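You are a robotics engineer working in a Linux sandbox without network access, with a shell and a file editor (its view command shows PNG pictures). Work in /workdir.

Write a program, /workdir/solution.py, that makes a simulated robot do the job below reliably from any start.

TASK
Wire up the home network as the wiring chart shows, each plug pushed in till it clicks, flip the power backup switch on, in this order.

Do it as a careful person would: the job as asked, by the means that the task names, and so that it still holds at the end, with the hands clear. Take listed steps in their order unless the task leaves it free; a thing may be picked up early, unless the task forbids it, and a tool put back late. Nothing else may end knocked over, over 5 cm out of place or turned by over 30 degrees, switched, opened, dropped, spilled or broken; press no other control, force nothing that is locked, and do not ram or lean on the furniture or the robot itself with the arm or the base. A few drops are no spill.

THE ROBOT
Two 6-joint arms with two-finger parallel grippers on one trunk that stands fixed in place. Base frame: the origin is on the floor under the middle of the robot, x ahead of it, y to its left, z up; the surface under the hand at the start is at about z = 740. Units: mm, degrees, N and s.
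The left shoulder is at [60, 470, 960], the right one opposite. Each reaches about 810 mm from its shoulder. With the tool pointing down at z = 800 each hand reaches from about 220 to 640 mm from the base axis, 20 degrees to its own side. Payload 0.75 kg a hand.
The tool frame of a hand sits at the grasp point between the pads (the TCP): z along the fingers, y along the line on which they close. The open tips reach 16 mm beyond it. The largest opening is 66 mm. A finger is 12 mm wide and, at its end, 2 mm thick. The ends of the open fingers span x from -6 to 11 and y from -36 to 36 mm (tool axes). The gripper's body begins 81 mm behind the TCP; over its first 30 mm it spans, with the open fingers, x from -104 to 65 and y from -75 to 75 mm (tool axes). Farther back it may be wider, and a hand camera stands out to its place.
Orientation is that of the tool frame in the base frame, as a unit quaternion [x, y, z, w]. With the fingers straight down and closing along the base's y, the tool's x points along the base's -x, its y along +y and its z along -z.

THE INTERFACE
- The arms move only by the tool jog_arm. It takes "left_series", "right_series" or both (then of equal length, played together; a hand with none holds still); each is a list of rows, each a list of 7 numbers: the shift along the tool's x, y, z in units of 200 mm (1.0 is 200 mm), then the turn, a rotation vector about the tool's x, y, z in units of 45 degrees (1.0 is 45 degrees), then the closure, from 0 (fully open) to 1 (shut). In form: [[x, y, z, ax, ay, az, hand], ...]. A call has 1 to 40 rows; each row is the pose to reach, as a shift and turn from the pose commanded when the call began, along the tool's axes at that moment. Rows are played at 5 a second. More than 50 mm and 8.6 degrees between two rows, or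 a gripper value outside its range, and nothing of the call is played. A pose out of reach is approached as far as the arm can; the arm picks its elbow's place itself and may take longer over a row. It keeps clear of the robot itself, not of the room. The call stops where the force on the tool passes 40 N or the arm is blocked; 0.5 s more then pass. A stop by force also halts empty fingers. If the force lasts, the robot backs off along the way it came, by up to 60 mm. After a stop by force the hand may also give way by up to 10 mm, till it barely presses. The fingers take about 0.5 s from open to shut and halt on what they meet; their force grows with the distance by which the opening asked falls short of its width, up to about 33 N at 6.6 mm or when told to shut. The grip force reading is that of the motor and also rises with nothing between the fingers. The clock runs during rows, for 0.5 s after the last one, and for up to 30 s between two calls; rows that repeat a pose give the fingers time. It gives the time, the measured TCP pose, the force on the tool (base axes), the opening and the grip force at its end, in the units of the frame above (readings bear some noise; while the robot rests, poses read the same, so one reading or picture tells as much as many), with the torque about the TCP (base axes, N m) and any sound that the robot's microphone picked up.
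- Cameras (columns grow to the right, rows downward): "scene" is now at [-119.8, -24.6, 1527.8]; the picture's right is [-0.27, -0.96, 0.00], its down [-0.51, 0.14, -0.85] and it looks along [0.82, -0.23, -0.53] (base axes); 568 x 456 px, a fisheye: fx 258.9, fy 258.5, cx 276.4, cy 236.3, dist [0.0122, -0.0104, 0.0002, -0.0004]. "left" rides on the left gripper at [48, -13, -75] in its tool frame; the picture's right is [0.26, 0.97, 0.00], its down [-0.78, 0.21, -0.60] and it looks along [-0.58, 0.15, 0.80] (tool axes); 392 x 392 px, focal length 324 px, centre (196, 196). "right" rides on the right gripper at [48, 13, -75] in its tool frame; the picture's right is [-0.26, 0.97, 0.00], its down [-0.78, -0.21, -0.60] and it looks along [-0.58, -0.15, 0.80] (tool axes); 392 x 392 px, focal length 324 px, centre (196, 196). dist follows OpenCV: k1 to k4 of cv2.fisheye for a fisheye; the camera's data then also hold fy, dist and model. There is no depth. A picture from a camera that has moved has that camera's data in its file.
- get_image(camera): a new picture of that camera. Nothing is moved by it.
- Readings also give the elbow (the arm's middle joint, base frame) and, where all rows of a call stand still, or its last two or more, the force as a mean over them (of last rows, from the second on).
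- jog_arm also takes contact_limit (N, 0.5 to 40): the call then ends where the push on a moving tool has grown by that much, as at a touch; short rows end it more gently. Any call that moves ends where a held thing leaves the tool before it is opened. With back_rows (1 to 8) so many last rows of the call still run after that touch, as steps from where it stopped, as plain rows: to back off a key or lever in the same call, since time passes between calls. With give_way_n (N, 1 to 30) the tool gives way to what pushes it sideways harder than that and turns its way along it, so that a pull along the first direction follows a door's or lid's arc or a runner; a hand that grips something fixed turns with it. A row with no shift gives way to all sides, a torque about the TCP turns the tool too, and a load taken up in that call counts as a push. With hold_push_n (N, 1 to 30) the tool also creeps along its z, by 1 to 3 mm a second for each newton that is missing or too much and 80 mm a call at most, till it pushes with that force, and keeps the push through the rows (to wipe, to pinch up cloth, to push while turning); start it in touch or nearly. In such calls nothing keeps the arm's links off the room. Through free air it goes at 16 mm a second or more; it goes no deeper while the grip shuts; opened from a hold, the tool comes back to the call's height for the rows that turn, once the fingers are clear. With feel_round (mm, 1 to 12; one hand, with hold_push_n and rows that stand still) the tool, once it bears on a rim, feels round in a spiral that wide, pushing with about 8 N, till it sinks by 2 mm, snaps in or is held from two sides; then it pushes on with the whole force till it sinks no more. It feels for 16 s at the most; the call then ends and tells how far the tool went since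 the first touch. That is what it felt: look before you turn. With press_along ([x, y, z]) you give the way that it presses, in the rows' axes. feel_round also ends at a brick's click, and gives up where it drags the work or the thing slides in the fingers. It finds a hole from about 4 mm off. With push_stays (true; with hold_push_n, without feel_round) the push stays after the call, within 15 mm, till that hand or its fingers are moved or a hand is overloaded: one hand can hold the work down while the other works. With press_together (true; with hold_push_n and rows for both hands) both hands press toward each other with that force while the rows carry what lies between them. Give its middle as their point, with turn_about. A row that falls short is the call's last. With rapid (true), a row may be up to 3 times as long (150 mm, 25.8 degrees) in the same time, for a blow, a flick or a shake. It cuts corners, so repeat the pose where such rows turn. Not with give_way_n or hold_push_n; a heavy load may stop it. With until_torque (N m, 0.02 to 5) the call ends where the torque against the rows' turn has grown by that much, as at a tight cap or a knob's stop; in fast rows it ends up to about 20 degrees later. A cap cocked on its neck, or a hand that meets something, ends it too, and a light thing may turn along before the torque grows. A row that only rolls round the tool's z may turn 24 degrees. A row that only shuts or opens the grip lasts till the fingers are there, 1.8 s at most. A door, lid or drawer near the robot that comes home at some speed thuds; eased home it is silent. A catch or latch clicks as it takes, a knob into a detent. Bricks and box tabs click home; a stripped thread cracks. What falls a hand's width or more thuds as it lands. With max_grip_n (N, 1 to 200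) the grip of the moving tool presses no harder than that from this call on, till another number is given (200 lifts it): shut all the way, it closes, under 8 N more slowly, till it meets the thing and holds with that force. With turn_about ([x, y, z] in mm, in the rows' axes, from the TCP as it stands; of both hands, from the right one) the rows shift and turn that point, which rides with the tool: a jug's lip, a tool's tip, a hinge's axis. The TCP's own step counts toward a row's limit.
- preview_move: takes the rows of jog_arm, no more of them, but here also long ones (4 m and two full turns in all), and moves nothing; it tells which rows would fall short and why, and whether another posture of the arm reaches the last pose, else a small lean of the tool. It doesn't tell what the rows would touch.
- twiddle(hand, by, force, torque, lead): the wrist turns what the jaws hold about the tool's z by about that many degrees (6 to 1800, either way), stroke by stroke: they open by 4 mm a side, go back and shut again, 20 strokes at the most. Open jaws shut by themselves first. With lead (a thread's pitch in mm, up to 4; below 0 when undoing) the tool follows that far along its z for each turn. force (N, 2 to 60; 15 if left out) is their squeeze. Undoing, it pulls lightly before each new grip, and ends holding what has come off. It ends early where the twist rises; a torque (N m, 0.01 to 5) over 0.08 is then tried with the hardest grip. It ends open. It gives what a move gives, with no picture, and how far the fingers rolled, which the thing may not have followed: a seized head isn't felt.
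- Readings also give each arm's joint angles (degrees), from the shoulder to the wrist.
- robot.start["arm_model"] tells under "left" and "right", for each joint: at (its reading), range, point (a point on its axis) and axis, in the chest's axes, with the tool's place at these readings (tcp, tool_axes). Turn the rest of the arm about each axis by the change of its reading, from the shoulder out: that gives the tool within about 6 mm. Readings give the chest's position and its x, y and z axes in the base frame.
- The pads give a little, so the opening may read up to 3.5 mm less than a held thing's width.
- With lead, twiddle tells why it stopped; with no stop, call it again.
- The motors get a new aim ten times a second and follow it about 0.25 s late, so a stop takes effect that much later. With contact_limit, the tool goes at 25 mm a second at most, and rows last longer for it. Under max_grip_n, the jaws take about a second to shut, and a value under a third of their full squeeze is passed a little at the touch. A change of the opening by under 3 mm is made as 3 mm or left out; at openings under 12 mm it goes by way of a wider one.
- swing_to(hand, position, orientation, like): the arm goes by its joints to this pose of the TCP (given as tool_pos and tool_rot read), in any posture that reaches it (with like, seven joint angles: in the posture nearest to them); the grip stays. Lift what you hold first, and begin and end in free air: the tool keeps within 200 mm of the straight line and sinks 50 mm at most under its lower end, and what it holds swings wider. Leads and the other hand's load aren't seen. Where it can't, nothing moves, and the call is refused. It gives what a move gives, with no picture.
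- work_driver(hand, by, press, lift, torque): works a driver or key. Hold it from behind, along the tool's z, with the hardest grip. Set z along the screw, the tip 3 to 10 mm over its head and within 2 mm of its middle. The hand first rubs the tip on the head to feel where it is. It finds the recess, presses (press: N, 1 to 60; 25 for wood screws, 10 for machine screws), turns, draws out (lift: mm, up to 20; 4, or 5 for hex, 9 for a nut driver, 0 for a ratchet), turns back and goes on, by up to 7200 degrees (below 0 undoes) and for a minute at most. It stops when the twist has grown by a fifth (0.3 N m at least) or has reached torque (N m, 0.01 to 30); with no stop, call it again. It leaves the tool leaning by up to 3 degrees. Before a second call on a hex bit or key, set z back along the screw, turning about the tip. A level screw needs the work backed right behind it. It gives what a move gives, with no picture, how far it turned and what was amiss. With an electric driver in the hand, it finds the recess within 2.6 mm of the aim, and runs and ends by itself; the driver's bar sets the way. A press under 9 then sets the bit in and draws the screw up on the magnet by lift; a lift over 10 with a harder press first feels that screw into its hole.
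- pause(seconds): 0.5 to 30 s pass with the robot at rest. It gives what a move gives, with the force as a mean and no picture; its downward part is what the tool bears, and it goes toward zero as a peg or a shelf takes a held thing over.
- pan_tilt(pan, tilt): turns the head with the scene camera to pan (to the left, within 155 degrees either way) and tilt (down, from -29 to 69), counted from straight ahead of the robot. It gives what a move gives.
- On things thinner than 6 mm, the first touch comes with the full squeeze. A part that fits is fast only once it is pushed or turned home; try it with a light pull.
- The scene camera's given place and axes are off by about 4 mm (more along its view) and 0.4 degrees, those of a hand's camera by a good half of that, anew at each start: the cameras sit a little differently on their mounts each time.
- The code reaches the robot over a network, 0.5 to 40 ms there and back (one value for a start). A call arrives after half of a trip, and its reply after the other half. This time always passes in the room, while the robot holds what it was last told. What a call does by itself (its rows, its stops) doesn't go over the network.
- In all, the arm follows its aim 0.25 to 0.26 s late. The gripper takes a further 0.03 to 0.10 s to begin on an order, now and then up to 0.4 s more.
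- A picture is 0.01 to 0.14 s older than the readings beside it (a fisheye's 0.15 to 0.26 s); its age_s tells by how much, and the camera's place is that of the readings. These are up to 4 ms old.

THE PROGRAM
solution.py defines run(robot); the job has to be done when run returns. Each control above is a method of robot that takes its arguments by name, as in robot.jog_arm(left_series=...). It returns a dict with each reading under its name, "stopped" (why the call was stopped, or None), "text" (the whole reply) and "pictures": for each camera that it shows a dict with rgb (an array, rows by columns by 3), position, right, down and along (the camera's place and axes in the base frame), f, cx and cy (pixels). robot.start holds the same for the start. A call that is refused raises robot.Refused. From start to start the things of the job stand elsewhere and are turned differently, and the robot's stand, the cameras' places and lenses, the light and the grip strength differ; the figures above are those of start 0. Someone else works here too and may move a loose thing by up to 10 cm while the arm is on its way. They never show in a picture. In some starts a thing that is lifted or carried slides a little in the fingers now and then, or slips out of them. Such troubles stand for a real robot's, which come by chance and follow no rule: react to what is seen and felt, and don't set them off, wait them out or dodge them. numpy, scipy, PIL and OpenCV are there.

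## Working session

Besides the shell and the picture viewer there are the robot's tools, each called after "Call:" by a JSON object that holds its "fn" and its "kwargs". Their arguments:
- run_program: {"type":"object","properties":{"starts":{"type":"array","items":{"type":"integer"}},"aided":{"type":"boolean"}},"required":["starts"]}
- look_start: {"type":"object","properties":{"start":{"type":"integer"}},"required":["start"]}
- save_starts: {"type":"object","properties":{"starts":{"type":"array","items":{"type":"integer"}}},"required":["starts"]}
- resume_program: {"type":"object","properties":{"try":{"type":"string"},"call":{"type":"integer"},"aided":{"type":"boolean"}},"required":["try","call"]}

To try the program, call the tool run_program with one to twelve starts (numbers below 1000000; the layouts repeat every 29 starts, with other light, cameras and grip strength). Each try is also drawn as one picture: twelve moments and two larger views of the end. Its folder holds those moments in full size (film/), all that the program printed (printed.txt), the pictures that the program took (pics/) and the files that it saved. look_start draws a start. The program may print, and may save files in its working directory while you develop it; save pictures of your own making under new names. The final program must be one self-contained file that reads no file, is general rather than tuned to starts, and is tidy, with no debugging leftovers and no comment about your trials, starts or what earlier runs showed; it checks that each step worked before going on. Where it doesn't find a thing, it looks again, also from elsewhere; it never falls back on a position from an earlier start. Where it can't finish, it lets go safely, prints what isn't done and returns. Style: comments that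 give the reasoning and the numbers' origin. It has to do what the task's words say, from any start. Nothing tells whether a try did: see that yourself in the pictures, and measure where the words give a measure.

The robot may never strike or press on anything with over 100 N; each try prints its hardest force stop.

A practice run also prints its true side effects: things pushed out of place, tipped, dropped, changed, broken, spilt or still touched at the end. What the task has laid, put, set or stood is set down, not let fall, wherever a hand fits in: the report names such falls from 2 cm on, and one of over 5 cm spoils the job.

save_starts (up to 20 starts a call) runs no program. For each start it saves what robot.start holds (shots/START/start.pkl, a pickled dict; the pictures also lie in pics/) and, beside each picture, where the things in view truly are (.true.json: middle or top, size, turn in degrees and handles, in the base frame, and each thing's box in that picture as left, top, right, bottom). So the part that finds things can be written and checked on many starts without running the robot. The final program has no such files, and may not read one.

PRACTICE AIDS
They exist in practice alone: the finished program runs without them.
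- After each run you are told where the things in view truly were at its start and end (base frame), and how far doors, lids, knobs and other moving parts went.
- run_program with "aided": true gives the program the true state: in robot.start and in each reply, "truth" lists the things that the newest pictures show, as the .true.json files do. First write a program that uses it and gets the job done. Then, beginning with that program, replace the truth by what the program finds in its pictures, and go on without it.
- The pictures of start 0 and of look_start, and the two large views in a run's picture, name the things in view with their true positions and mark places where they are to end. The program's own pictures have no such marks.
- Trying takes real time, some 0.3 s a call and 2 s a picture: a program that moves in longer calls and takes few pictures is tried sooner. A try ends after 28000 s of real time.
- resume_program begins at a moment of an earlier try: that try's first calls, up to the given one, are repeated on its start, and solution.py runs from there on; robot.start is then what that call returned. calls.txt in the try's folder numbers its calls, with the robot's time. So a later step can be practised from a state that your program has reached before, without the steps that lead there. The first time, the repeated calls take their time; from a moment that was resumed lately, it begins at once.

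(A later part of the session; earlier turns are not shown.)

```bash
cd /workdir; wc -l src/*.py; cat build.sh; cat src/p0_head.py src/p1_row.py
```

```text
   167 src/p0_head.py
   288 src/p1_row.py
   326 src/p2_arm.py
   262 src/p3_plugs.py
   144 src/p4_plan.py
   743 src/p5_job.py
  1930 total
#!/bin/bash
cd /workdir; cat src/p*.py > core.py
if [ -n "$1" ]; then cat core.py dev.py $1 > solution.py; else cp core.py solution.py; fi
"""Wire up the home network as its chart shows, then switch the power backup on.

The arms' readings are off by several degrees, while a socket leaves about a millimetre of play.
So the row of devices serves as the measuring rod: every hand picture that shows it tells where
that camera truly is, and from many such pictures each arm learns its own joint offsets.  Plugs
are found by colour, measured again in the fingers, lined up with their sockets and pushed home.

Lengths are in mm, angles in degrees unless said otherwise, poses are 4 x 4 matrices.  All work is
done in the row frame: its origin is on the table under the middle of the router's front, x points
into the sockets, y to the left and z up.
"""
from collections import Counter, namedtuple
from functools import cache
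from itertools import islice, product, takewhile

import cv2
import numpy as np
from scipy.spatial.transform import Rotation

cv2.setNumThreads(1)

# ------------------------------------------------------------------------------------------------
# The things of the job.  Their sizes were measured by triangulation in hand pictures; where the
# row stands and where the leads lie is found anew in the pictures.
# ------------------------------------------------------------------------------------------------
TABLE_Z = 740.0                 # the table top in the base frame, from the robot's description
BOARD = 18.0                    # thickness of the board that carries the devices
SOCKET_Z = 40.0                 # all sockets are at this height above the table

# Middle, size, grey of case and print, then the print: on top (word, mm behind the front, height,
# width) and on the front (word, y of the socket under it, its kind, height, width).
Device = namedtuple('Device', 'y width depth height grey ink top front')
DEVICES = {
    'modem': Device(280, 100, 90, 45, .80, .10, [('MODEM', 26.5, 13.9, 75.2)],
                    [('LAN', 24, 'net', 8.9, 24.6), ('9V', -24, 'dc', 8.7, 14.7)]),
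    'power backup': Device(160, 110, 100, 52, .15, .80,
                           [('POWER', 33.4, 12.6, 65.9), ('BACKUP', 14.2, 12.6, 74.4)],
                           [('9V', 25, 'dc', 8.7, 14.7), ('12V', -25, 'dc', 8.9, 21.6)]),
    'router': Device(0, 180, 110, 45, .85, .10, [('ROUTER', 32.3, 22.8, 137.6)],
                     [('12V', 66, 'dc', 8.9, 21.6), ('WAN', 22, 'net', 8.2, 28.6),
                      ('LAN 1', -22, 'net', 7.9, 33.7), ('LAN 2', -66, 'net', 7.9, 33.7)]),
    'mini computer': Device(-175, 140, 120, 52, .35, .85,
                            [('MINI', 39.2, 13.6, 37.8), ('COMPUTER', 18.2, 13.4, 108.6)],
                            [('LAN', 44, 'net', 8.9, 24.6), ('USB', 0, 'usb', 8.65, 24.8),
                             ('AUDIO', -44, 'jack', 7.6, 34.5)]),
    'desktop disk': Device(-300, 80, 120, 48, .28, .85,
                           [('DESKTOP', 35.5, 9.35, 61.5), ('DISK', 21.3, 9.3, 30.2)],
                           [('USB', 0, 'usb', 8.65, 24.8)]),
    'desk speaker': Device(-392.5, 75, 80, 100, .28, .85,
                           [('DESK', 25.6, 9.1, 32.5), ('SPEAKER', 12.5, 9.0, 57.4)],
                           [('IN', 0, 'jack', 9.2, 11.2)]),
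}
HOLES = {'net': (12.9, 9.1), 'usb': (13.0, 5.5), 'dc': (6.5, 6.5), 'jack': (4.5, 4.5)}
SOCKET_Y = {(name, word): d.y + y for name, d in DEVICES.items() for word, y, *_ in d.front}

# The wiring chart: each lead's colour, its kind of plug and the two sockets that it joins.  It
# sets no order.  A finished lead hangs over the loose ones, which then have to be dragged out and
# may roll over; so on each half of the row the plugs that have an upper side come first.
CHART = {
    'yellow': ('net', ('modem', 'LAN'), ('router', 'WAN')),
    'black': ('dc', ('power backup', '12V'), ('router', '12V')),
    'orange': ('dc', ('modem', '9V'), ('power backup', '9V')),
    'blue': ('net', ('router', 'LAN 1'), ('mini computer', 'LAN')),
    'purple': ('usb', ('mini computer', 'USB'), ('desktop disk', 'USB')),
    'green': ('jack', ('mini computer', 'AUDIO'), ('desk speaker', 'IN')),
}


class Setback(Exception):
    """A step didn't work; the job goes on from a new look."""


# ------------------------------------------------------------------------------------------------
# Poses and pictures
# ------------------------------------------------------------------------------------------------
FOCAL, PIXELS = 324.2, 392      # the hand cameras
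CENTRE = (PIXELS - 1) / 2


def pose(place=(0, 0, 0), axes=np.eye(3)):
    T = np.eye(4)
    T[:3, :3], T[:3, 3] = axes, place
    return T


def turn(x=0.0, y=0.0, z=0.0):
    """The rotation with this rotation vector."""
    return cv2.Rodrigues(np.radians([x, y, z], dtype=float))[0]


def rotation_vector(axes):
    return Rotation.from_matrix(axes).as_rotvec(degrees=True)


def inverse(T):
    return pose(-T[:3, :3].T @ T[:3, 3], T[:3, :3].T)


def apply(T, points):
    return np.asarray(points, float) @ T[:3, :3].T + T[:3, 3]


def difference(A, B):
    """The shift and the turn that take pose B to pose A, in the axes that both are given in."""
    return np.r_[A[:3, 3] - B[:3, 3], rotation_vector(A[:3, :3] @ B[:3, :3].T)]


def moved(T, step):
    """Pose T shifted by step[:3] and turned about its own origin by step[3:]."""
    return pose(T[:3, 3] + step[:3], turn(*step[3:]) @ T[:3, :3])


def tool_pose(place, yaw=0.0, pitch=0.0):
    """Fingers down and closing along y, then pitched to point forward, then turned about z."""
    return pose(place, turn(z=yaw) @ turn(y=-pitch) @ np.diag([-1.0, 1.0, -1.0]))


def heading(T):
    """The direction in which a plug points, seen from above."""
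    return np.degrees(np.arctan2(T[1, 0], T[0, 0]))


def wrapped(angle):
    return (angle + 180) % 360 - 180


def project(camera, points):
    """Pixels of points in a hand camera whose axes are right, down and along."""
    q = (np.asarray(points, float) - camera[:3, 3]) @ camera[:3, :3]
    return FOCAL * q[..., :2] / np.maximum(q[..., 2:], 1.0) + CENTRE


def rays(camera, pixels):
    flat = (np.asarray(pixels, float) - CENTRE) / FOCAL
    return np.concatenate([flat, np.ones_like(flat[..., :1])], -1) @ camera[:3, :3].T


def sample(image, pixels, outside=0.0):
    """Values of an image at a 2-D array of fractional pixels."""
    return cv2.remap(image, np.asarray(pixels, np.float32), None, cv2.INTER_LINEAR,
                     borderMode=cv2.BORDER_CONSTANT, borderValue=(outside,) * 4)


def grey(rgb):
    return cv2.cvtColor(rgb, cv2.COLOR_RGB2GRAY).astype(np.float32) / 255


def fill(mask, pixels, value=1):
    cv2.fillPoly(mask, [np.round(np.clip(pixels, -4000, 4000) * 4).astype(np.int32)], value,
                 shift=2)


def robust_fit(residuals, start, prior, sigma, scales):
    """Gauss-Newton on residuals(x) with outliers damped and x held near the prior.

    There is one round for each of the scales: residuals well over it count as outliers.
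    """
    x = np.array(start, float)
    stiffness = np.diag(1 / np.square(sigma))
    for scale in scales:
        error = residuals(x)
        slope = np.column_stack([(residuals(x + d) - error) / .01 for d in .01 * np.eye(len(x))])
        weighted = slope.T / (scale ** 2 + error ** 2)
        x -= np.linalg.solve(weighted @ slope + stiffness,
                             weighted @ error + stiffness @ (x - prior))
    return x


# ------------------------------------------------------------------------------------------------
# A drawing of the row, to be laid over pictures
# ------------------------------------------------------------------------------------------------
# The bold sans-serif of the labels as pen strokes on a cap height of 100: advance, left and right
# end of the ink, strokes.  A point marked ~ is the control point of a curve.
GLYPHS = {
    'A': (105, 3, 102, '13,-3 52,108|53,108 92,-3|26,33 79,33'),
    'B': (105, 10, 99, '20,0 20,100|20,92 56,92 ~82,92 82,72 ~82,52 56,52 20,52'
                       '|58,52 ~88,52 88,30 ~88,8 58,8 20,8'),
    'C': (105, 6, 101, '89,72 ~82,93 56,93 ~17,93 17,50 ~17,7 56,7 ~81,7 91,30'),
    'D': (105, 10, 99, '20,0 20,100|20,92 48,92 ~88,92 88,50 ~88,8 50,8 20,8'),
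    'E': (97, 10, 90, '20,0 20,100|20,92 90,92|20,51 78,51|20,8 90,8'),
    'I': (40, 10, 31, '20,0 20,100'),
    'K': (105, 10, 104, '20,0 20,100|26,42 90,104|50,58 94,-4'),
    'L': (89, 10, 84, '20,0 20,100|20,8 90,8'),
    'M': (121, 10, 111, '19,0 19,100|27,100 60,0 94,100|102,100 102,0'),
    'N': (105, 10, 95, '19,0 19,100|24,100 82,0|86,0 86,100'),
    'O': (113, 6, 107, '56,93 ~17,93 17,50 ~17,7 56,7 ~96,7 96,50 ~96,93 56,93'),
    'P': (97, 10, 92, '20,0 20,100|20,92 53,92 ~81,92 81,68 ~81,43 54,43 20,43'),
    'R': (105, 10, 102, '20,0 20,100|20,92 58,92 ~85,92 85,69 ~85,46 58,46 20,46|62,46 92,-3'),
    'S': (97, 4, 91, '78,77 ~74,93 49,93 ~19,93 19,73 ~19,58 49,52 ~81,46 81,28 ~81,7 48,7 '
                     '~20,7 15,24'),
    'T': (89, 2, 87, '44,0 44,100|0,92 90,92'),
    'U': (105, 9, 96, '19,100 19,40 ~19,7 52,7 ~86,7 86,40 86,100'),
    'V': (97, 1, 96, '11,103 48,-3 86,103'),
    'W': (137, 0, 137, '10,103 38,-3 68,103 99,-3 127,103'),
    '1': (81, 9, 77, '44,0 44,100|42,95 14,77|5,7 80,7'),
    '2': (81, 5, 75, '16,76 ~19,93 41,93 ~64,93 64,72 ~64,60 42,43 ~20,27 14,7 80,7'),
    '9': (81, 5, 75, '65,62 ~60,41 38,41 ~15,41 15,67 ~15,93 39,93 ~65,93 65,51 ~65,7 39,7 '
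                     '~22,7 18,19'),
    ' ': (40, 0, 0, ''),
}
TEXELS = 4                      # per mm; a little finer than the closest picture resolves
Face = namedtuple('Face', 'corner across down texture')


def lettering(word):
    """The ink of a word as a 0/1 image, cut to its extent."""
    letters = []
    for letter in word:
        advance, left, right, strokes = GLYPHS[letter]
        ink = np.zeros((130, advance), np.uint8)
        for stroke in filter(None, strokes.split('|')):
            line, control = [], None
            for token in stroke.split():
                point = np.array(token.lstrip('~').split(','), float)
                if token[0] == '~':
                    control = point
                elif control is None:
                    line.append(point)
                else:
                    t = np.linspace(0, 1, 9)[1:, None]
                    line.extend((1 - t) ** 2 * line[-1] + 2 * t * (1 - t) * control + t * t * point)
                    control = None
            # Stretching by 1.3 makes the level strokes thinner than the upright ones, as in print.
            line = np.array(line) * [1, -1.3] + [-.5, 129.5]
            cv2.polylines(ink, [np.round(line * 8).astype(np.int32)], False, 1, 20, shift=3)
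        ink[:, :left] = ink[:, right:] = 0
        letters.append(ink)
    ink = np.hstack(letters)
    used = np.flatnonzero(ink.any(0))
    return ink[:, used[0]:used[-1] + 1].astype(np.float32)


def paint(texture, ink, y, up, width, height, shade):
    """Prints ink with its middle y left of the texture's middle and `up` from its lower edge."""
    size = (round(2 * width * TEXELS), round(2 * height * TEXELS))
    ink = cv2.GaussianBlur(np.pad(cv2.resize(ink, size, interpolation=cv2.INTER_AREA), 4), (0, 0), .8)
    scale = np.array([width, height]) * TEXELS / size
    middle = np.array([texture.shape[1] / 2 - y * TEXELS, texture.shape[0] - up * TEXELS]) - .5
    place = np.c_[np.diag(scale), middle - scale * (np.array(ink.shape[::-1]) - 1) / 2]
    texture += (shade - texture) * cv2.warpAffine(ink, place, texture.shape[::-1])


def row_boxes():
    """The board and the devices, each as a list of textured faces."""
    def plain(shade, rows=1, columns=1):
        return np.full((round(rows * TEXELS), round(columns * TEXELS)), shade, np.float32)

    def box(corner, width, depth, height, front, top, side):
        corner = np.array(corner, float)
        deep, across, down = np.diag([depth, -width, -height]).astype(float)
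        return [Face(corner, across, down, front), Face(corner + deep, across, -deep, top),
                Face(corner + deep, -deep, down, side), Face(corner + across, deep, down, side)]

    disc = (np.hypot(*np.mgrid[-99.5:100, -99.5:100]) < 100).astype(np.float32)
    boxes = [box((4.7, 338, BOARD), 776, 110, BOARD, plain(.25), plain(.3), plain(.25))]
    for name, d in DEVICES.items():
        # Light comes from above, so fronts are darker than tops, and sides darker still.
        front, top = plain(.75 * d.grey, d.height, d.width), plain(1.05 * d.grey, d.depth, d.width)
        for word, behind, height, width in d.top:
            paint(top, lettering(word), 0, behind, width, height, d.ink)
        up = SOCKET_Z - BOARD
        for word, y, kind, height, width in d.front:
            paint(front, lettering(word), y, up + 16.3, width, height, .75 * d.ink)
            shape = disc if kind in ('dc', 'jack') else np.ones((8, 8), np.float32)
            paint(front, shape, y, up, *np.add(HOLES[kind], 1.5), .45)      # the light rim
            paint(front, shape, y, up, *HOLES[kind], .12)
        if name == 'desk speaker':
            paint(front, disc, 0, up + 49.6, 50, 50, .08)                   # cone and dust cap
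            paint(front, disc, 0, up + 49.6, 15, 15, .2)
        boxes.append(box((0, d.y + d.width / 2, BOARD + d.height), d.width, d.depth, d.height,
                         front, top, plain(.6 * d.grey)))
    return boxes


ROW = row_boxes()


def draw_row(camera):
    """The row as a hand camera would see it: grey picture and depth (0 beside the row)."""
    size = 2 * PIXELS           # drawn at twice the size against jagged edges
    lens = np.array([[2 * FOCAL, 0, (size - 1) / 2], [0, 2 * FOCAL, (size - 1) / 2], [0, 0, 1]])
    eye, axes = camera[:3, 3], camera[:3, :3]
    picture = np.full((size, size), .5, np.float32)
    number = np.zeros((size, size), np.uint8)
    planes = [np.zeros(3)]
    far_first = sorted(ROW[1:], key=lambda b: -abs((b[0].corner + b[0].across / 2 - eye)[1]))
    for corner, across, down, texture in sum(ROW[:1] + far_first, []):
        normal = np.cross(down, across)
        if normal @ (eye - corner) <= 0:
            continue
        quad = (corner + np.array([0 * down, across, across + down, down]) - eye) @ axes
        ahead = []              # the outline, cut off 10 mm in front of the lens
        for a, b in zip(quad, np.roll(quad, -1, 0)):
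            if a[2] > 10:
                ahead.append(a)
            if (a[2] > 10) != (b[2] > 10):
                ahead.append(a + (b - a) * (10 - a[2]) / (b[2] - a[2]))
        if len(ahead) < 3:
            continue
        outline = np.array(ahead) @ lens.T
        outline = outline[:, :2] / outline[:, 2:]
        x0, y0 = np.clip(outline.min(0).astype(int), 0, size)
        x1, y1 = np.clip(outline.max(0).astype(int) + 2, 0, size)
        if x1 <= x0 or y1 <= y0:
            continue
        u, v = across / texture.shape[1], down / texture.shape[0]
        warp = (np.array([[1, 0, -x0], [0, 1, -y0], [0, 0, 1]]) @ lens @ axes.T
                @ np.c_[u, v, corner - eye + (u + v) / 2])
        shown = cv2.warpPerspective(np.ones(texture.shape, np.uint8), warp, (x1 - x0, y1 - y0),
                                    flags=cv2.INTER_NEAREST) > 0
        if quad[:, 2].min() <= 10:      # what lies behind the lens would come out mirrored
            inside = np.zeros(shown.shape, np.uint8)
            cv2.fillConvexPoly(inside, np.round(outline - [x0, y0]).astype(np.int32), 1)
            shown &= cv2.dilate(inside, None) > 0
        np.copyto(picture[y0:y1, x0:x1], where=shown, src=cv2.warpPerspective(
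            texture, warp, (x1 - x0, y1 - y0), borderMode=cv2.BORDER_REPLICATE))
        number[y0:y1, x0:x1][shown] = len(planes)
        planes.append(normal @ axes / (normal @ (corner - eye)))
    nearness = (np.array(planes, np.float32)[number[::2, ::2]] * PIXEL_RAYS).sum(-1)
    return (cv2.resize(picture, (PIXELS, PIXELS), interpolation=cv2.INTER_AREA),
            np.where(nearness > 0, 1 / np.maximum(nearness, 1e-6), 0))


PIXEL_RAYS = rays(pose(), np.stack(np.mgrid[:PIXELS, :PIXELS][::-1], -1)).astype(np.float32)


# ------------------------------------------------------------------------------------------------
# Where a camera is, judged by the row
# ------------------------------------------------------------------------------------------------
Patch = namedtuple('Patch', 'point pixel scores grain')
Fix = namedtuple('Fix', 'camera information count')


def compare_patches(picture, usable, camera, reach, half):
    """Correlates small patches of the drawing with the picture, up to `reach` pixels around."""
    drawing, depth = draw_row(camera)
    drawing = cv2.GaussianBlur(drawing, (0, 0), 1.0)
    picture = np.pad(cv2.GaussianBlur(picture, (0, 0), .7), reach, mode='edge')
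    gx, gy = cv2.Sobel(drawing, -1, 1, 0) / 8, cv2.Sobel(drawing, -1, 0, 1) / 8
    window = (2 * half + 1,) * 2
    xx, xy, yy = (cv2.blur(g, window) for g in (gx * gx, gx * gy, gy * gy))
    good = cv2.erode((usable & (depth > 0)).astype(np.uint8), np.ones(window), borderValue=0) > 0
    good &= xx + yy > 1e-4      # a plain patch matches anywhere
    patches = []
    for y, x in np.argwhere(good[::half, ::half]) * half:
        scores = cv2.matchTemplate(
            picture[y - half:y + half + 2 * reach + 1, x - half:x + half + 2 * reach + 1],
            drawing[y - half:y + half + 1, x - half:x + half + 1], cv2.TM_CCOEFF_NORMED)
        grain = np.array([[xx[y, x], xy[y, x]], [xy[y, x], yy[y, x]]]) / (xx[y, x] + yy[y, x])
        patches.append(Patch(apply(camera, PIXEL_RAYS[y, x] * depth[y, x]), np.array([x, y]),
                             scores, grain))
    return patches


def best_matches(patches, around, radius, least):
    """Points of the row, their pixels and 2 x 2 weights (an edge tells nothing along itself)."""
    found = []
    for point, pixel, scores, grain in patches:
        reach = len(scores) // 2
        dy, dx = np.ogrid[-reach:reach + 1, -reach:reach + 1]
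        off = ((dx - around[0]) ** 2 + (dy - around[1]) ** 2) / radius ** 2
        j, i = np.unravel_index(np.argmax(np.where(off <= 1, scores - .05 * off, -1)), scores.shape)
        if scores[j, i] < least or not (0 < i < 2 * reach and 0 < j < 2 * reach):
            continue
        s = scores[j - 1:j + 2, i - 1:i + 2].astype(float)      # a paraboloid gives the fraction
        mixed = (s[2, 2] + s[0, 0] - s[0, 2] - s[2, 0]) / 4
        bend = np.array([[s[1, 2] + s[1, 0] - 2 * s[1, 1], mixed],
                         [mixed, s[2, 1] + s[0, 1] - 2 * s[1, 1]]])
        fraction = np.linalg.solve(2e-3 * np.eye(2) - bend,
                                   np.array([s[1, 2] - s[1, 0], s[2, 1] - s[0, 1]]) / 2)
        if np.abs(fraction).max() < 1.5:
            strength, directions = np.linalg.eigh(grain)
            weight = (directions * np.sqrt(np.clip(strength - .08, 0, None))).T
            found.append((point, pixel + [i - reach, j - reach] + fraction,
                          weight * min(1, np.sqrt(.05 / (1.001 - scores[j, i])))))
    return [np.array(column) for column in zip(*found)]


def fit_camera(matches, camera, expected, doubt, scatter):
    """The camera pose that fits the matches, held to the expected one within doubt (mm, deg)."""
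    points, pixels, weights = matches
    stiffness = np.diag(1 / np.repeat(doubt, 3) ** 2.0)
    for k in range(10):
        arm = points - camera[:3, 3]
        q = arm @ camera[:3, :3]
        error = np.einsum('nij,nj->ni', weights, project(camera, points) - pixels)
        miss = np.linalg.norm(error, axis=1)
        # Patches overlap by half, so each bit of the picture is counted four times.
        trust = 1 / np.hypot(1, miss / (scatter * max(1, 8 * .6 ** k))) / scatter / 2
        lens = np.concatenate([np.eye(2) * np.ones((len(q), 1, 1)),
                               -(q[:, :2] / q[:, 2:])[:, :, None]], 2) * FOCAL / q[:, 2:, None]
        by_point = weights @ lens @ camera[:3, :3].T
        slope = np.concatenate([-by_point, np.radians(np.cross(by_point, arm[:, None]))], 2)
        slope = (slope * trust[:, None, None]).reshape(-1, 6)
        information = slope.T @ slope
        pull = slope.T @ (error * trust[:, None]).ravel() + stiffness @ difference(camera, expected)
        camera = moved(camera, -np.linalg.solve(information + stiffness, pull))
    return Fix(camera, information, int((miss < 2 * scatter).sum()))


def locate_camera(rgb, usable, expected, doubt, reach):
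    """A Fix of the camera in the row frame, or None where too little of the row is matched."""
    picture = grey(rgb)
    patches = compare_patches(picture, usable, expected, reach, 14 if reach > 20 else 9)
    if len(patches) < 4:
        return None
    # A wrong pose mostly shifts the whole picture, so the patches vote on one common shift.
    votes = sum(cv2.dilate(np.clip(p.scores - .4, 0, None) ** 2, np.ones((7, 7)))
                * (.05 + np.linalg.eigvalsh(p.grain)[0]) for p in patches)
    shift = np.array(cv2.minMaxLoc(cv2.GaussianBlur(np.float32(votes), (0, 0), 3))[3]) - reach
    matches = best_matches(patches, shift, min(12, reach), .6)
    fix = Fix(expected, None, 0)
    for scatter, reach in [(1.5, 8), (.6, 4), (.3, 0)][0 if reach > 20 else 1:]:
        if not matches or len(matches[0]) < 4:
            return None
        fix = fit_camera(matches, fix.camera, expected, doubt, scatter)
        if reach:
            patches = compare_patches(picture, usable, fix.camera, reach, 8)
            matches = best_matches(patches, (0, 0), reach, .75)
    return fix if fix.count >= max(4, .2 * len(patches)) else None


def find_row(shot):
    """The row's pose in the base frame from a scene picture, and how well it matches (0 to 1).

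    The fisheye picture is turned into that of a hand camera aimed at the table; the drawing is
    slid over it, moved to where it fits best, and drawn again from there.
    """
    eye = np.array(shot['position'])
    row = pose((550, 0, TABLE_Z))       # the search begins straight ahead at arm's length
    along = (row[:3, 3] - eye) / np.linalg.norm(row[:3, 3] - eye)
    right = np.cross(along, [0, 0, 1]) / np.linalg.norm(along[:2])
    camera = pose(eye, np.c_[right, np.cross(along, right), along])
    q = PIXEL_RAYS @ camera[:3, :3].T @ np.c_[shot['right'], shot['down'], shot['along']]
    off_axis = np.hypot(q[..., 0], q[..., 1]) + 1e-9
    angle = np.arctan2(off_axis, q[..., 2])
    angle *= 1 + sum(k * angle ** (2 * n + 2) for n, k in enumerate(shot['dist']))
    picture = sample(grey(shot['rgb']), q[..., :2] * (angle / off_axis)[..., None]
                     * [shot['f'], shot['fy']] + [shot['cx'] - .5, shot['cy'] - .5], .5)
    picture = np.pad(picture, 60, mode='edge')
    for yaw_step in (6, 3, 1.5, .7):
        tries = []
        for yaw in np.arange(-2, 3) * yaw_step:
            trial = row @ pose(axes=turn(z=yaw))
            drawing, depth = draw_row(inverse(trial) @ camera)
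            x, y, w, h = cv2.boundingRect((depth > 0).astype(np.uint8))
            x, y = max(x - 4, 0), max(y - 4, 0)
            drawing = cv2.GaussianBlur(drawing, (0, 0), 1.0)[y:y + h + 8, x:x + w + 8]
            _, score, _, at = cv2.minMaxLoc(cv2.matchTemplate(picture, drawing, cv2.TM_CCOEFF_NORMED))
            middle = apply(trial, (30, -45, 60))
            ray = rays(camera, project(camera, middle) + at - [x + 60, y + 60])
            tries.append((score, pose(eye + ray * (middle - eye)[2] / ray[2] - middle) @ trial))
        score, row = max(tries, key=lambda t: t[0])
    return row, score
```

```bash
cd /workdir; cat src/p2_arm.py
```

```text
# ------------------------------------------------------------------------------------------------
# The arms
# ------------------------------------------------------------------------------------------------
FULL_OPENING = 66.0
TIP_Z, TIP_BACK = 16.3, 7.5     # the fingertips' end and its rear corner, in tool axes
# A finger's outline as its camera sees it (tool x, distance outward from the pad, tool z), fitted
# to pictures at several openings: up the outer edge, the tip's three corners, up the inner edge.
FINGER = np.array([[11.9, 11.6, -5.5], [TIP_BACK, 2.1, TIP_Z], [TIP_BACK, 0, TIP_Z],
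                   [-2.0, 0, TIP_Z - .2], [-19.0, 4.7, -30.5]])
# How far each joint trails its command through friction, from fits of command against reading.
# At the shoulder that is 8 mm of tool height, so every reversal has to take up this slack first.
SLACK = np.array([.13, 1.0, .22, .15, .2, .1])
STIFFNESS = np.array([4.3, 4.5, 5.0, .9, 2.7, .5])   # N m per degree, from pressing on the table
WRIST_REACH = 585               # shoulder to wrist; the arm is straight, and limp, at 606
NEAREST = 200                   # from 175 on, the hand meets the arm's own foot
# The robot keeps its gripper clear of its trunk.  By preview_move, these points of the gripper's
# body have to stay ahead of x = 186 in the base frame; the joints' slack adds 5 mm to that.
TRUNK_X = 191
GRIPPER = [(x, y, z) for x, y in ((45, 0), (0, 75), (0, -75), (-104, 0)) for z in (-81, -111)]


def finger_outline(opening, side):
    return FINGER * [1, side, 1] + [0, side * opening / 2, 0]


class Arm:
    """One arm.  Its poses are true ones, in the row frame, as far as they have been learned."""

    def __init__(self, robot, hand, row):
        self.robot, self.hand = robot, hand
        self.side = 1 if hand == 'left' else -1
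        model = robot.start['arm_model'][hand]
        self.moving = [0, 1, 3, 4, 5, 6]        # the third of the seven joints is fixed
        chest = np.array(robot.start['chest position'])
        self.zero = np.array(model['at'])[self.moving]
        self.limits = np.array(model['range'])[self.moving]
        self.points = np.array(model['point'])[self.moving] + chest
        axes = np.array(model['axis'])[self.moving]
        self.axes = axes / np.linalg.norm(axes, axis=1)[:, None]
        self.zero_pose = pose(np.array(model['tcp']) + chest,
                              Rotation.from_matrix(np.transpose(model['tool_axes'])).as_matrix())
        # The camera in the tool frame, from the robot's description.
        s = self.side
        self.drawn_mount = pose((48, -13 * s, -75), Rotation.from_matrix(np.transpose(
            [[.255 * s, .967, 0], [-.7756, .204 * s, -.5975], [-.5775, .153 * s, .802]])).as_matrix())
        self.finger_mount = self.drawn_mount
        self.mount_known = False
        self.row = row
        self.fixes = []
        self.adopt(np.zeros(15))
        self.lag = np.zeros(6)
        self.closure = 0.0
        self.heard = ''                         # the sounds since someone last emptied this
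        self.read(robot.start)

    # ---- kinematics

    def chain(self, angles):
        """Tool poses, joint axes and points on them in the base frame, for rows of joint angles."""
        turns = np.radians(np.atleast_2d(angles) - self.zero)
        R, t = np.tile(np.eye(3), (len(turns), 1, 1)), np.zeros((len(turns), 3))
        axes, points = [], []
        for axis, point, angle in zip(self.axes, self.points, turns.T[:, :, None, None]):
            axes.append(R @ axis)
            points.append(R @ point + t)
            K = np.cross(np.eye(3), axis)
            R = R @ (np.eye(3) + np.sin(angle) * K + (1 - np.cos(angle)) * K @ K)
            t = points[-1] - R @ point
        T = np.tile(np.eye(4), (len(turns), 1, 1))
        T[:, :3, :3], T[:, :3, 3] = R, t
        return T @ self.zero_pose, np.stack(axes, 1), np.stack(points, 1)

    def joints_for(self, target, angles):
        """The joint angles nearest to the given ones that put the tool at a base-frame pose."""
        lever = np.repeat([1, 3.5], 3)          # a degree counts as its arc at the 200 mm hand
        for _ in range(25):
            (T,), (axes,), (points,) = self.chain(angles)
            error = difference(target, T) * lever
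            if np.abs(error).max() < .02:
                break
            slope = np.c_[np.radians(np.cross(axes, T[:3, 3] - points)), axes].T * lever[:, None]
            step = np.linalg.solve(slope.T @ slope + .002 * np.eye(6), slope.T @ error)
            angles = angles + step / max(1, np.abs(step).max() / 20)
        return angles

    def readings_for(self, target, angles):
        return self.joints_for(inverse(self.frame) @ target, angles + self.offsets) - self.offsets

    def stretch(self, target):
        """The distance from shoulder to wrist with the tool at the target."""
        return np.linalg.norm(apply(target, (0, 0, -200)) - apply(self.frame, self.points[1]))

    def bearing(self, target):
        """The direction from the shoulder to the wrist, seen from above."""
        way = apply(target, (0, 0, -200)) - apply(self.frame, self.points[1])
        return np.degrees(np.arctan2(way[1], way[0]))

    def yaw(self, target):
        """The hand's heading, counted the way round that the wrist can turn to it."""
        return self.bearing(target) + wrapped(heading(target) + 180 - self.bearing(target))

    def twin(self, angles):
        """The other posture of the wrist for the same pose: bent the other way, and rolled over."""
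        return np.r_[angles[:3], wrapped(angles[3] + 180), -angles[4] - 2 * self.offsets[4],
                     wrapped(angles[5] + 180)]

    def reaches(self, target, stretch=WRIST_REACH):
        if not NEAREST < self.stretch(target) < stretch:
            return False
        inward = -self.side * self.bearing(target)
        guess = np.array([inward, 0, 80, 0, 95, inward + self.side * self.yaw(target)])
        angles = self.readings_for(target, guess)
        if angles[4] + self.offsets[4] < 0:
            angles = self.twin(angles)
        # The hand's bend from the forearm.  To pitch up beyond the straight wrist, the forearm has
        # to roll round that singular posture, and it needs some degrees to the side for that.
        roll = np.radians(angles[3])
        down, aside = (angles[4] + self.offsets[4]) * np.array([np.cos(roll), abs(np.sin(roll))])
        return ((down > 6 or aside > max(6, -down))
                and np.all((angles > self.limits[:, 0] + 4) & (angles < self.limits[:, 1] - 4))
                and apply(self.chain(angles)[0][0], GRIPPER)[:, 0].min() > TRUNK_X)

    def read(self, reply):
        # The pose is given more finely than the joint angles, so these are worked out from it.
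        self.angles = self.joints_for(
            pose(reply[self.hand + '_tool_pos'],
                 Rotation.from_quat(reply[self.hand + '_tool_rot']).as_matrix()),
            np.array(reply[self.hand + '_joint angles'])[self.moving])
        self.opening = reply[self.hand + '_grip_width']
        self.support = reply[self.hand + '_force'][2]

    @property
    def tool(self):
        return self.frame @ self.chain(self.angles + self.offsets)[0][0]

    @property
    def camera(self):
        return self.tool @ self.mount

    # ---- learning where the hand truly is

    def adopt(self, errors):
        """Takes on six joint offsets, the base's shift and turn, and the camera's turn."""
        self.errors, self.offsets = errors, errors[:6]
        shoulder = pose(self.points[1])
        self.frame = moved(inverse(self.row) @ shoulder, errors[6:12]) @ inverse(shoulder)
        self.mount = pose(axes=turn(*errors[12:])) @ self.finger_mount

    def learn(self, fix):
        """Fits the arm's errors to all camera fixes so far."""
        # Single fixes scatter by 0.4 mm and 0.1 degrees more than their patches account for.
        spread = np.linalg.inv(fix.information + 1e-4 * np.eye(6)) + np.diag(np.repeat([.4, .1], 3) ** 2)
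        self.fixes.append((self.angles, fix.camera, np.linalg.cholesky(np.linalg.inv(spread)).T))
        angles, seen, weights = (np.array(column) for column in zip(*self.fixes))

        def residuals(errors):
            self.adopt(errors)
            T = self.frame @ self.chain(angles + self.offsets)[0] @ self.mount
            miss = np.c_[T[:, :3, 3] - seen[:, :3, 3],
                         rotation_vector(T[:, :3, :3] @ seen[:, :3, :3].transpose(0, 2, 1))]
            return np.einsum('nij,nj->ni', weights, miss).ravel()

        # Expected sizes: the wrist's joints are off the most; the scene camera gave the row's place
        # within about 10 mm and a degree; the table's height is known.
        sigma = [1, 1, 1, 3, 3, 3, 12, 12, 3, .7, .7, 1.2, .3, .3, .3]
        scales = (200, 50, 12, 3, 2) if len(self.fixes) < 12 else (4, 2)
        self.adopt(robust_fit(residuals, self.errors, np.zeros(15), sigma, scales))

    def measure_mount(self, pictures):
        """Finds the camera's place on the hand from the dark fingers in (picture, opening) pairs."""
        along = np.linspace(.08, .92, 16)[:, None]

        def edges(opening, mount):
            """Pixels on the fingers' two long edges and the tip's, with normals pointing out."""
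            pixels, normals = [], []
            for side in (-1, 1):
                corners = finger_outline(opening, side)
                for k, shares in ((0, along), (2, along[4:12:2]), (3, along)):
                    line = project(mount, corners[k] + shares * (corners[k + 1] - corners[k]))
                    way = (line[-1] - line[0]) / np.linalg.norm(line[-1] - line[0])
                    pixels.append(line)
                    normals.append(np.tile([-way[1] * side, way[0] * side], (len(line), 1)))
            return np.vstack(pixels), np.vstack(normals)

        shift = np.zeros(6)
        for reach in (28, 14, 7, 3):            # pixels; a mount 5 mm off shifts the tips by 18
            marks = []
            for rgb, opening in pictures:
                pixels, normals = edges(opening, moved(self.drawn_mount, shift))
                steps = np.arange(-reach - 2, reach + 2.1, .5)
                profile = sample(cv2.GaussianBlur(grey(rgb), (0, 0), .6),
                                 pixels[:, None] + steps[:, None] * normals[:, None], np.nan)
                rise = np.nan_to_num(profile[:, 4:] - profile[:, :-4])
                contrast = np.nan_to_num(rise / (profile[:, :-4] + .1))
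                near = np.abs(np.arange(rise.shape[1]) - contrast.argmax(1)[:, None]) <= 3
                weight = np.clip(rise, 0, None) * near + 1e-9
                marks.append((pixels + normals * (weight @ steps[2:-2] / weight.sum(1))[:, None],
                              normals, contrast.max(1) > .5))

            def residuals(x):
                return np.concatenate([
                    ((edges(opening, moved(self.drawn_mount, x))[0] - at) * normals).sum(1)[clear]
                    for (_, opening), (at, normals, clear) in zip(pictures, marks)])

            shift = robust_fit(residuals, shift, np.zeros(6), [1, 1, 1, .08, .08, .08],
                               (reach / 2, reach / 4, reach / 8))
        self.finger_mount = moved(self.drawn_mount, shift)
        self.mount_known = True
        self.adopt(self.errors)

    def unhidden(self, margin=3):
        """The pixels that the fingers don't cover."""
        covered = np.zeros((PIXELS, PIXELS), np.uint8)
        for side in (-1, 1):
            p = project(self.mount, finger_outline(self.opening, side))
            outer, inner = (b + 900 * (a - b) / np.linalg.norm(a - b)
                            for a, b in ((p[0], p[1]), (p[4], p[3])))
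            fill(covered, np.vstack([outer, p[1:4], inner, outer + inner - p[2]]))
        margin = margin if self.mount_known else 20
        return cv2.dilate(covered, np.ones((2 * margin + 1,) * 2)) == 0

    def picture(self):
        return self.call('get_image', camera=self.hand)['pictures'][self.hand]['rgb']

    def orient(self, rgb, usable):
        """Learns from the row in a picture just taken.  Returns the Fix, or None."""
        practised = len(self.fixes) >= 5
        # Before anything is learned the camera may be off by 6 degrees and 15 mm: 50 pixels.
        doubt, reach = ((1.0, .3), 9) if practised else ((8, 4), 55)
        fix = locate_camera(rgb, usable, self.camera, doubt, reach)
        if fix is not None and fix.count >= (6 if practised else 25):
            self.learn(fix)
        return fix

    # ---- moving

    def call(self, control, **arguments):
        try:
            reply = getattr(self.robot, control)(**arguments)
        except self.robot.Refused as refusal:
            raise Setback(f'the robot refused a call: {refusal}') from refusal
        self.heard += str(reply.get('heard') or '')
        return reply

    def jog(self, rows, **options):
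        """Plays rows; tells whether the call ran to its end."""
        reply = self.call('jog_arm', **{self.hand + '_series': rows}, **options)
        self.read(reply)
        if reply['stopped']:                    # a stop sets the command to the reading
            self.lag = np.zeros(6)
        return not reply['stopped']

    def command(self, angles):
        """Plays rows of commanded joint angles; the command so far is the reading plus the lag."""
        rows = [self.angles + self.lag]
        for row in angles:      # a nearly straight wrist rolls fast; the robot takes 30 degrees a row
            rows.extend(np.linspace(rows[-1], row, int(np.abs(row - rows[-1]).max() / 12) + 2)[1:])
        T = self.chain(rows)[0]
        return all(self.jog([[*step[:3, 3] / 200, *rotation_vector(step[:3, :3]) / 45, self.closure]
                             for step in inverse(T[first]) @ T[first + 1:first + 41]])
                   for first in range(0, len(T) - 1, 40))

    def move(self, target, step=22.0):
        """Goes to the target on a straight line, by at most `step` mm in a row."""
        start = self.tool
        way = difference(target, start)
        count = int(max(np.linalg.norm(way[:3]) / step, np.linalg.norm(way[3:]) / 4.5)) + 1
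        angles, lag, rows = self.angles, self.lag, []
        for share in np.arange(1, count + 1) / count:
            before, angles = angles, self.readings_for(moved(start, way * share), angles)
            if abs(angles[3]) > 160:    # the forearm's roll is near its stop
                angles = self.twin(angles)
            # A joint that is to stay within a few hundredths of a degree is left where it is.
            lag = np.where(np.abs(angles - before) > .03 / count, SLACK * np.sign(angles - before), lag)
            if not rows and np.abs(lag - self.lag).max() > .2:
                rows.append(before + lag)
            rows.append(angles + lag)
        began = self.angles
        if not self.command(rows + rows[-1:]):
            raise Setback(f'the {self.hand} hand was stopped on its way')
        # A joint that has truly moved trails by its whole slack, the others by what is left over.
        turned = (np.abs(self.angles - began) > .3) & (np.abs(lag) == SLACK)
        self.lag = np.where(turned, lag, np.clip(rows[-1] - self.angles, -SLACK, SLACK))
        if np.linalg.norm(difference(target, self.tool)) > 20:      # twice what the slack explains
            raise Setback(f'the {self.hand} hand fell short of its aim')

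    def travel(self, target, height=110):
        """Goes up till the TCP is at least that high, across, and down to the target."""
        start, end = (pose((0, 0, max(0, height - T[2, 3]))) @ T for T in (self.tool, target))
        way = [start, end]
        if abs(self.yaw(end) - self.yaw(start)) > 120:  # the short way round may meet a stop
            way.insert(1, tool_pose((start[:3, 3] + end[:3, 3]) / 2,
                                    (self.yaw(start) + self.yaw(end)) / 2, 10))
        for T in way:
            if np.linalg.norm(difference(T, self.tool)) > 6:
                self.move(T)
        if target[2, 3] < height:
            self.move(target)

    def aim(self, angles):
        """Commands these joint angles as they are, and gives the arm time to get there."""
        done = self.command([(self.angles + self.lag + angles) / 2, angles, angles])
        if done:
            self.lag = angles - self.angles
        return done

    def nudge(self, step):
        """Adds a small shift and turn to the command as it stands, so joints keep their slack."""
        return self.aim(self.readings_for(moved(self.tool, step), self.angles) + self.lag)

    def press(self, target, slack, force, point):
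        """Aims at the target while pushing with a force (N) at a point.

        A blocked tool that is merely told to go on pushes sideways half as hard as ahead, because
        the joints differ in stiffness.  So force is asked for as the joint torques that make it.
        """
        _, (axes,), (points,) = self.chain(self.angles + self.offsets)
        levers = np.cross(axes, apply(inverse(self.frame), point) - points)
        torques = levers @ (self.frame[:3, :3].T @ force) / 1000
        return self.aim(self.readings_for(target, self.angles) + slack + torques / STIFFNESS)

    def grip(self, opening):
        self.closure = 1 - min(1, opening / FULL_OPENING)
        self.jog([[0, 0, 0, 0, 0, 0, self.closure]] * 3)
```

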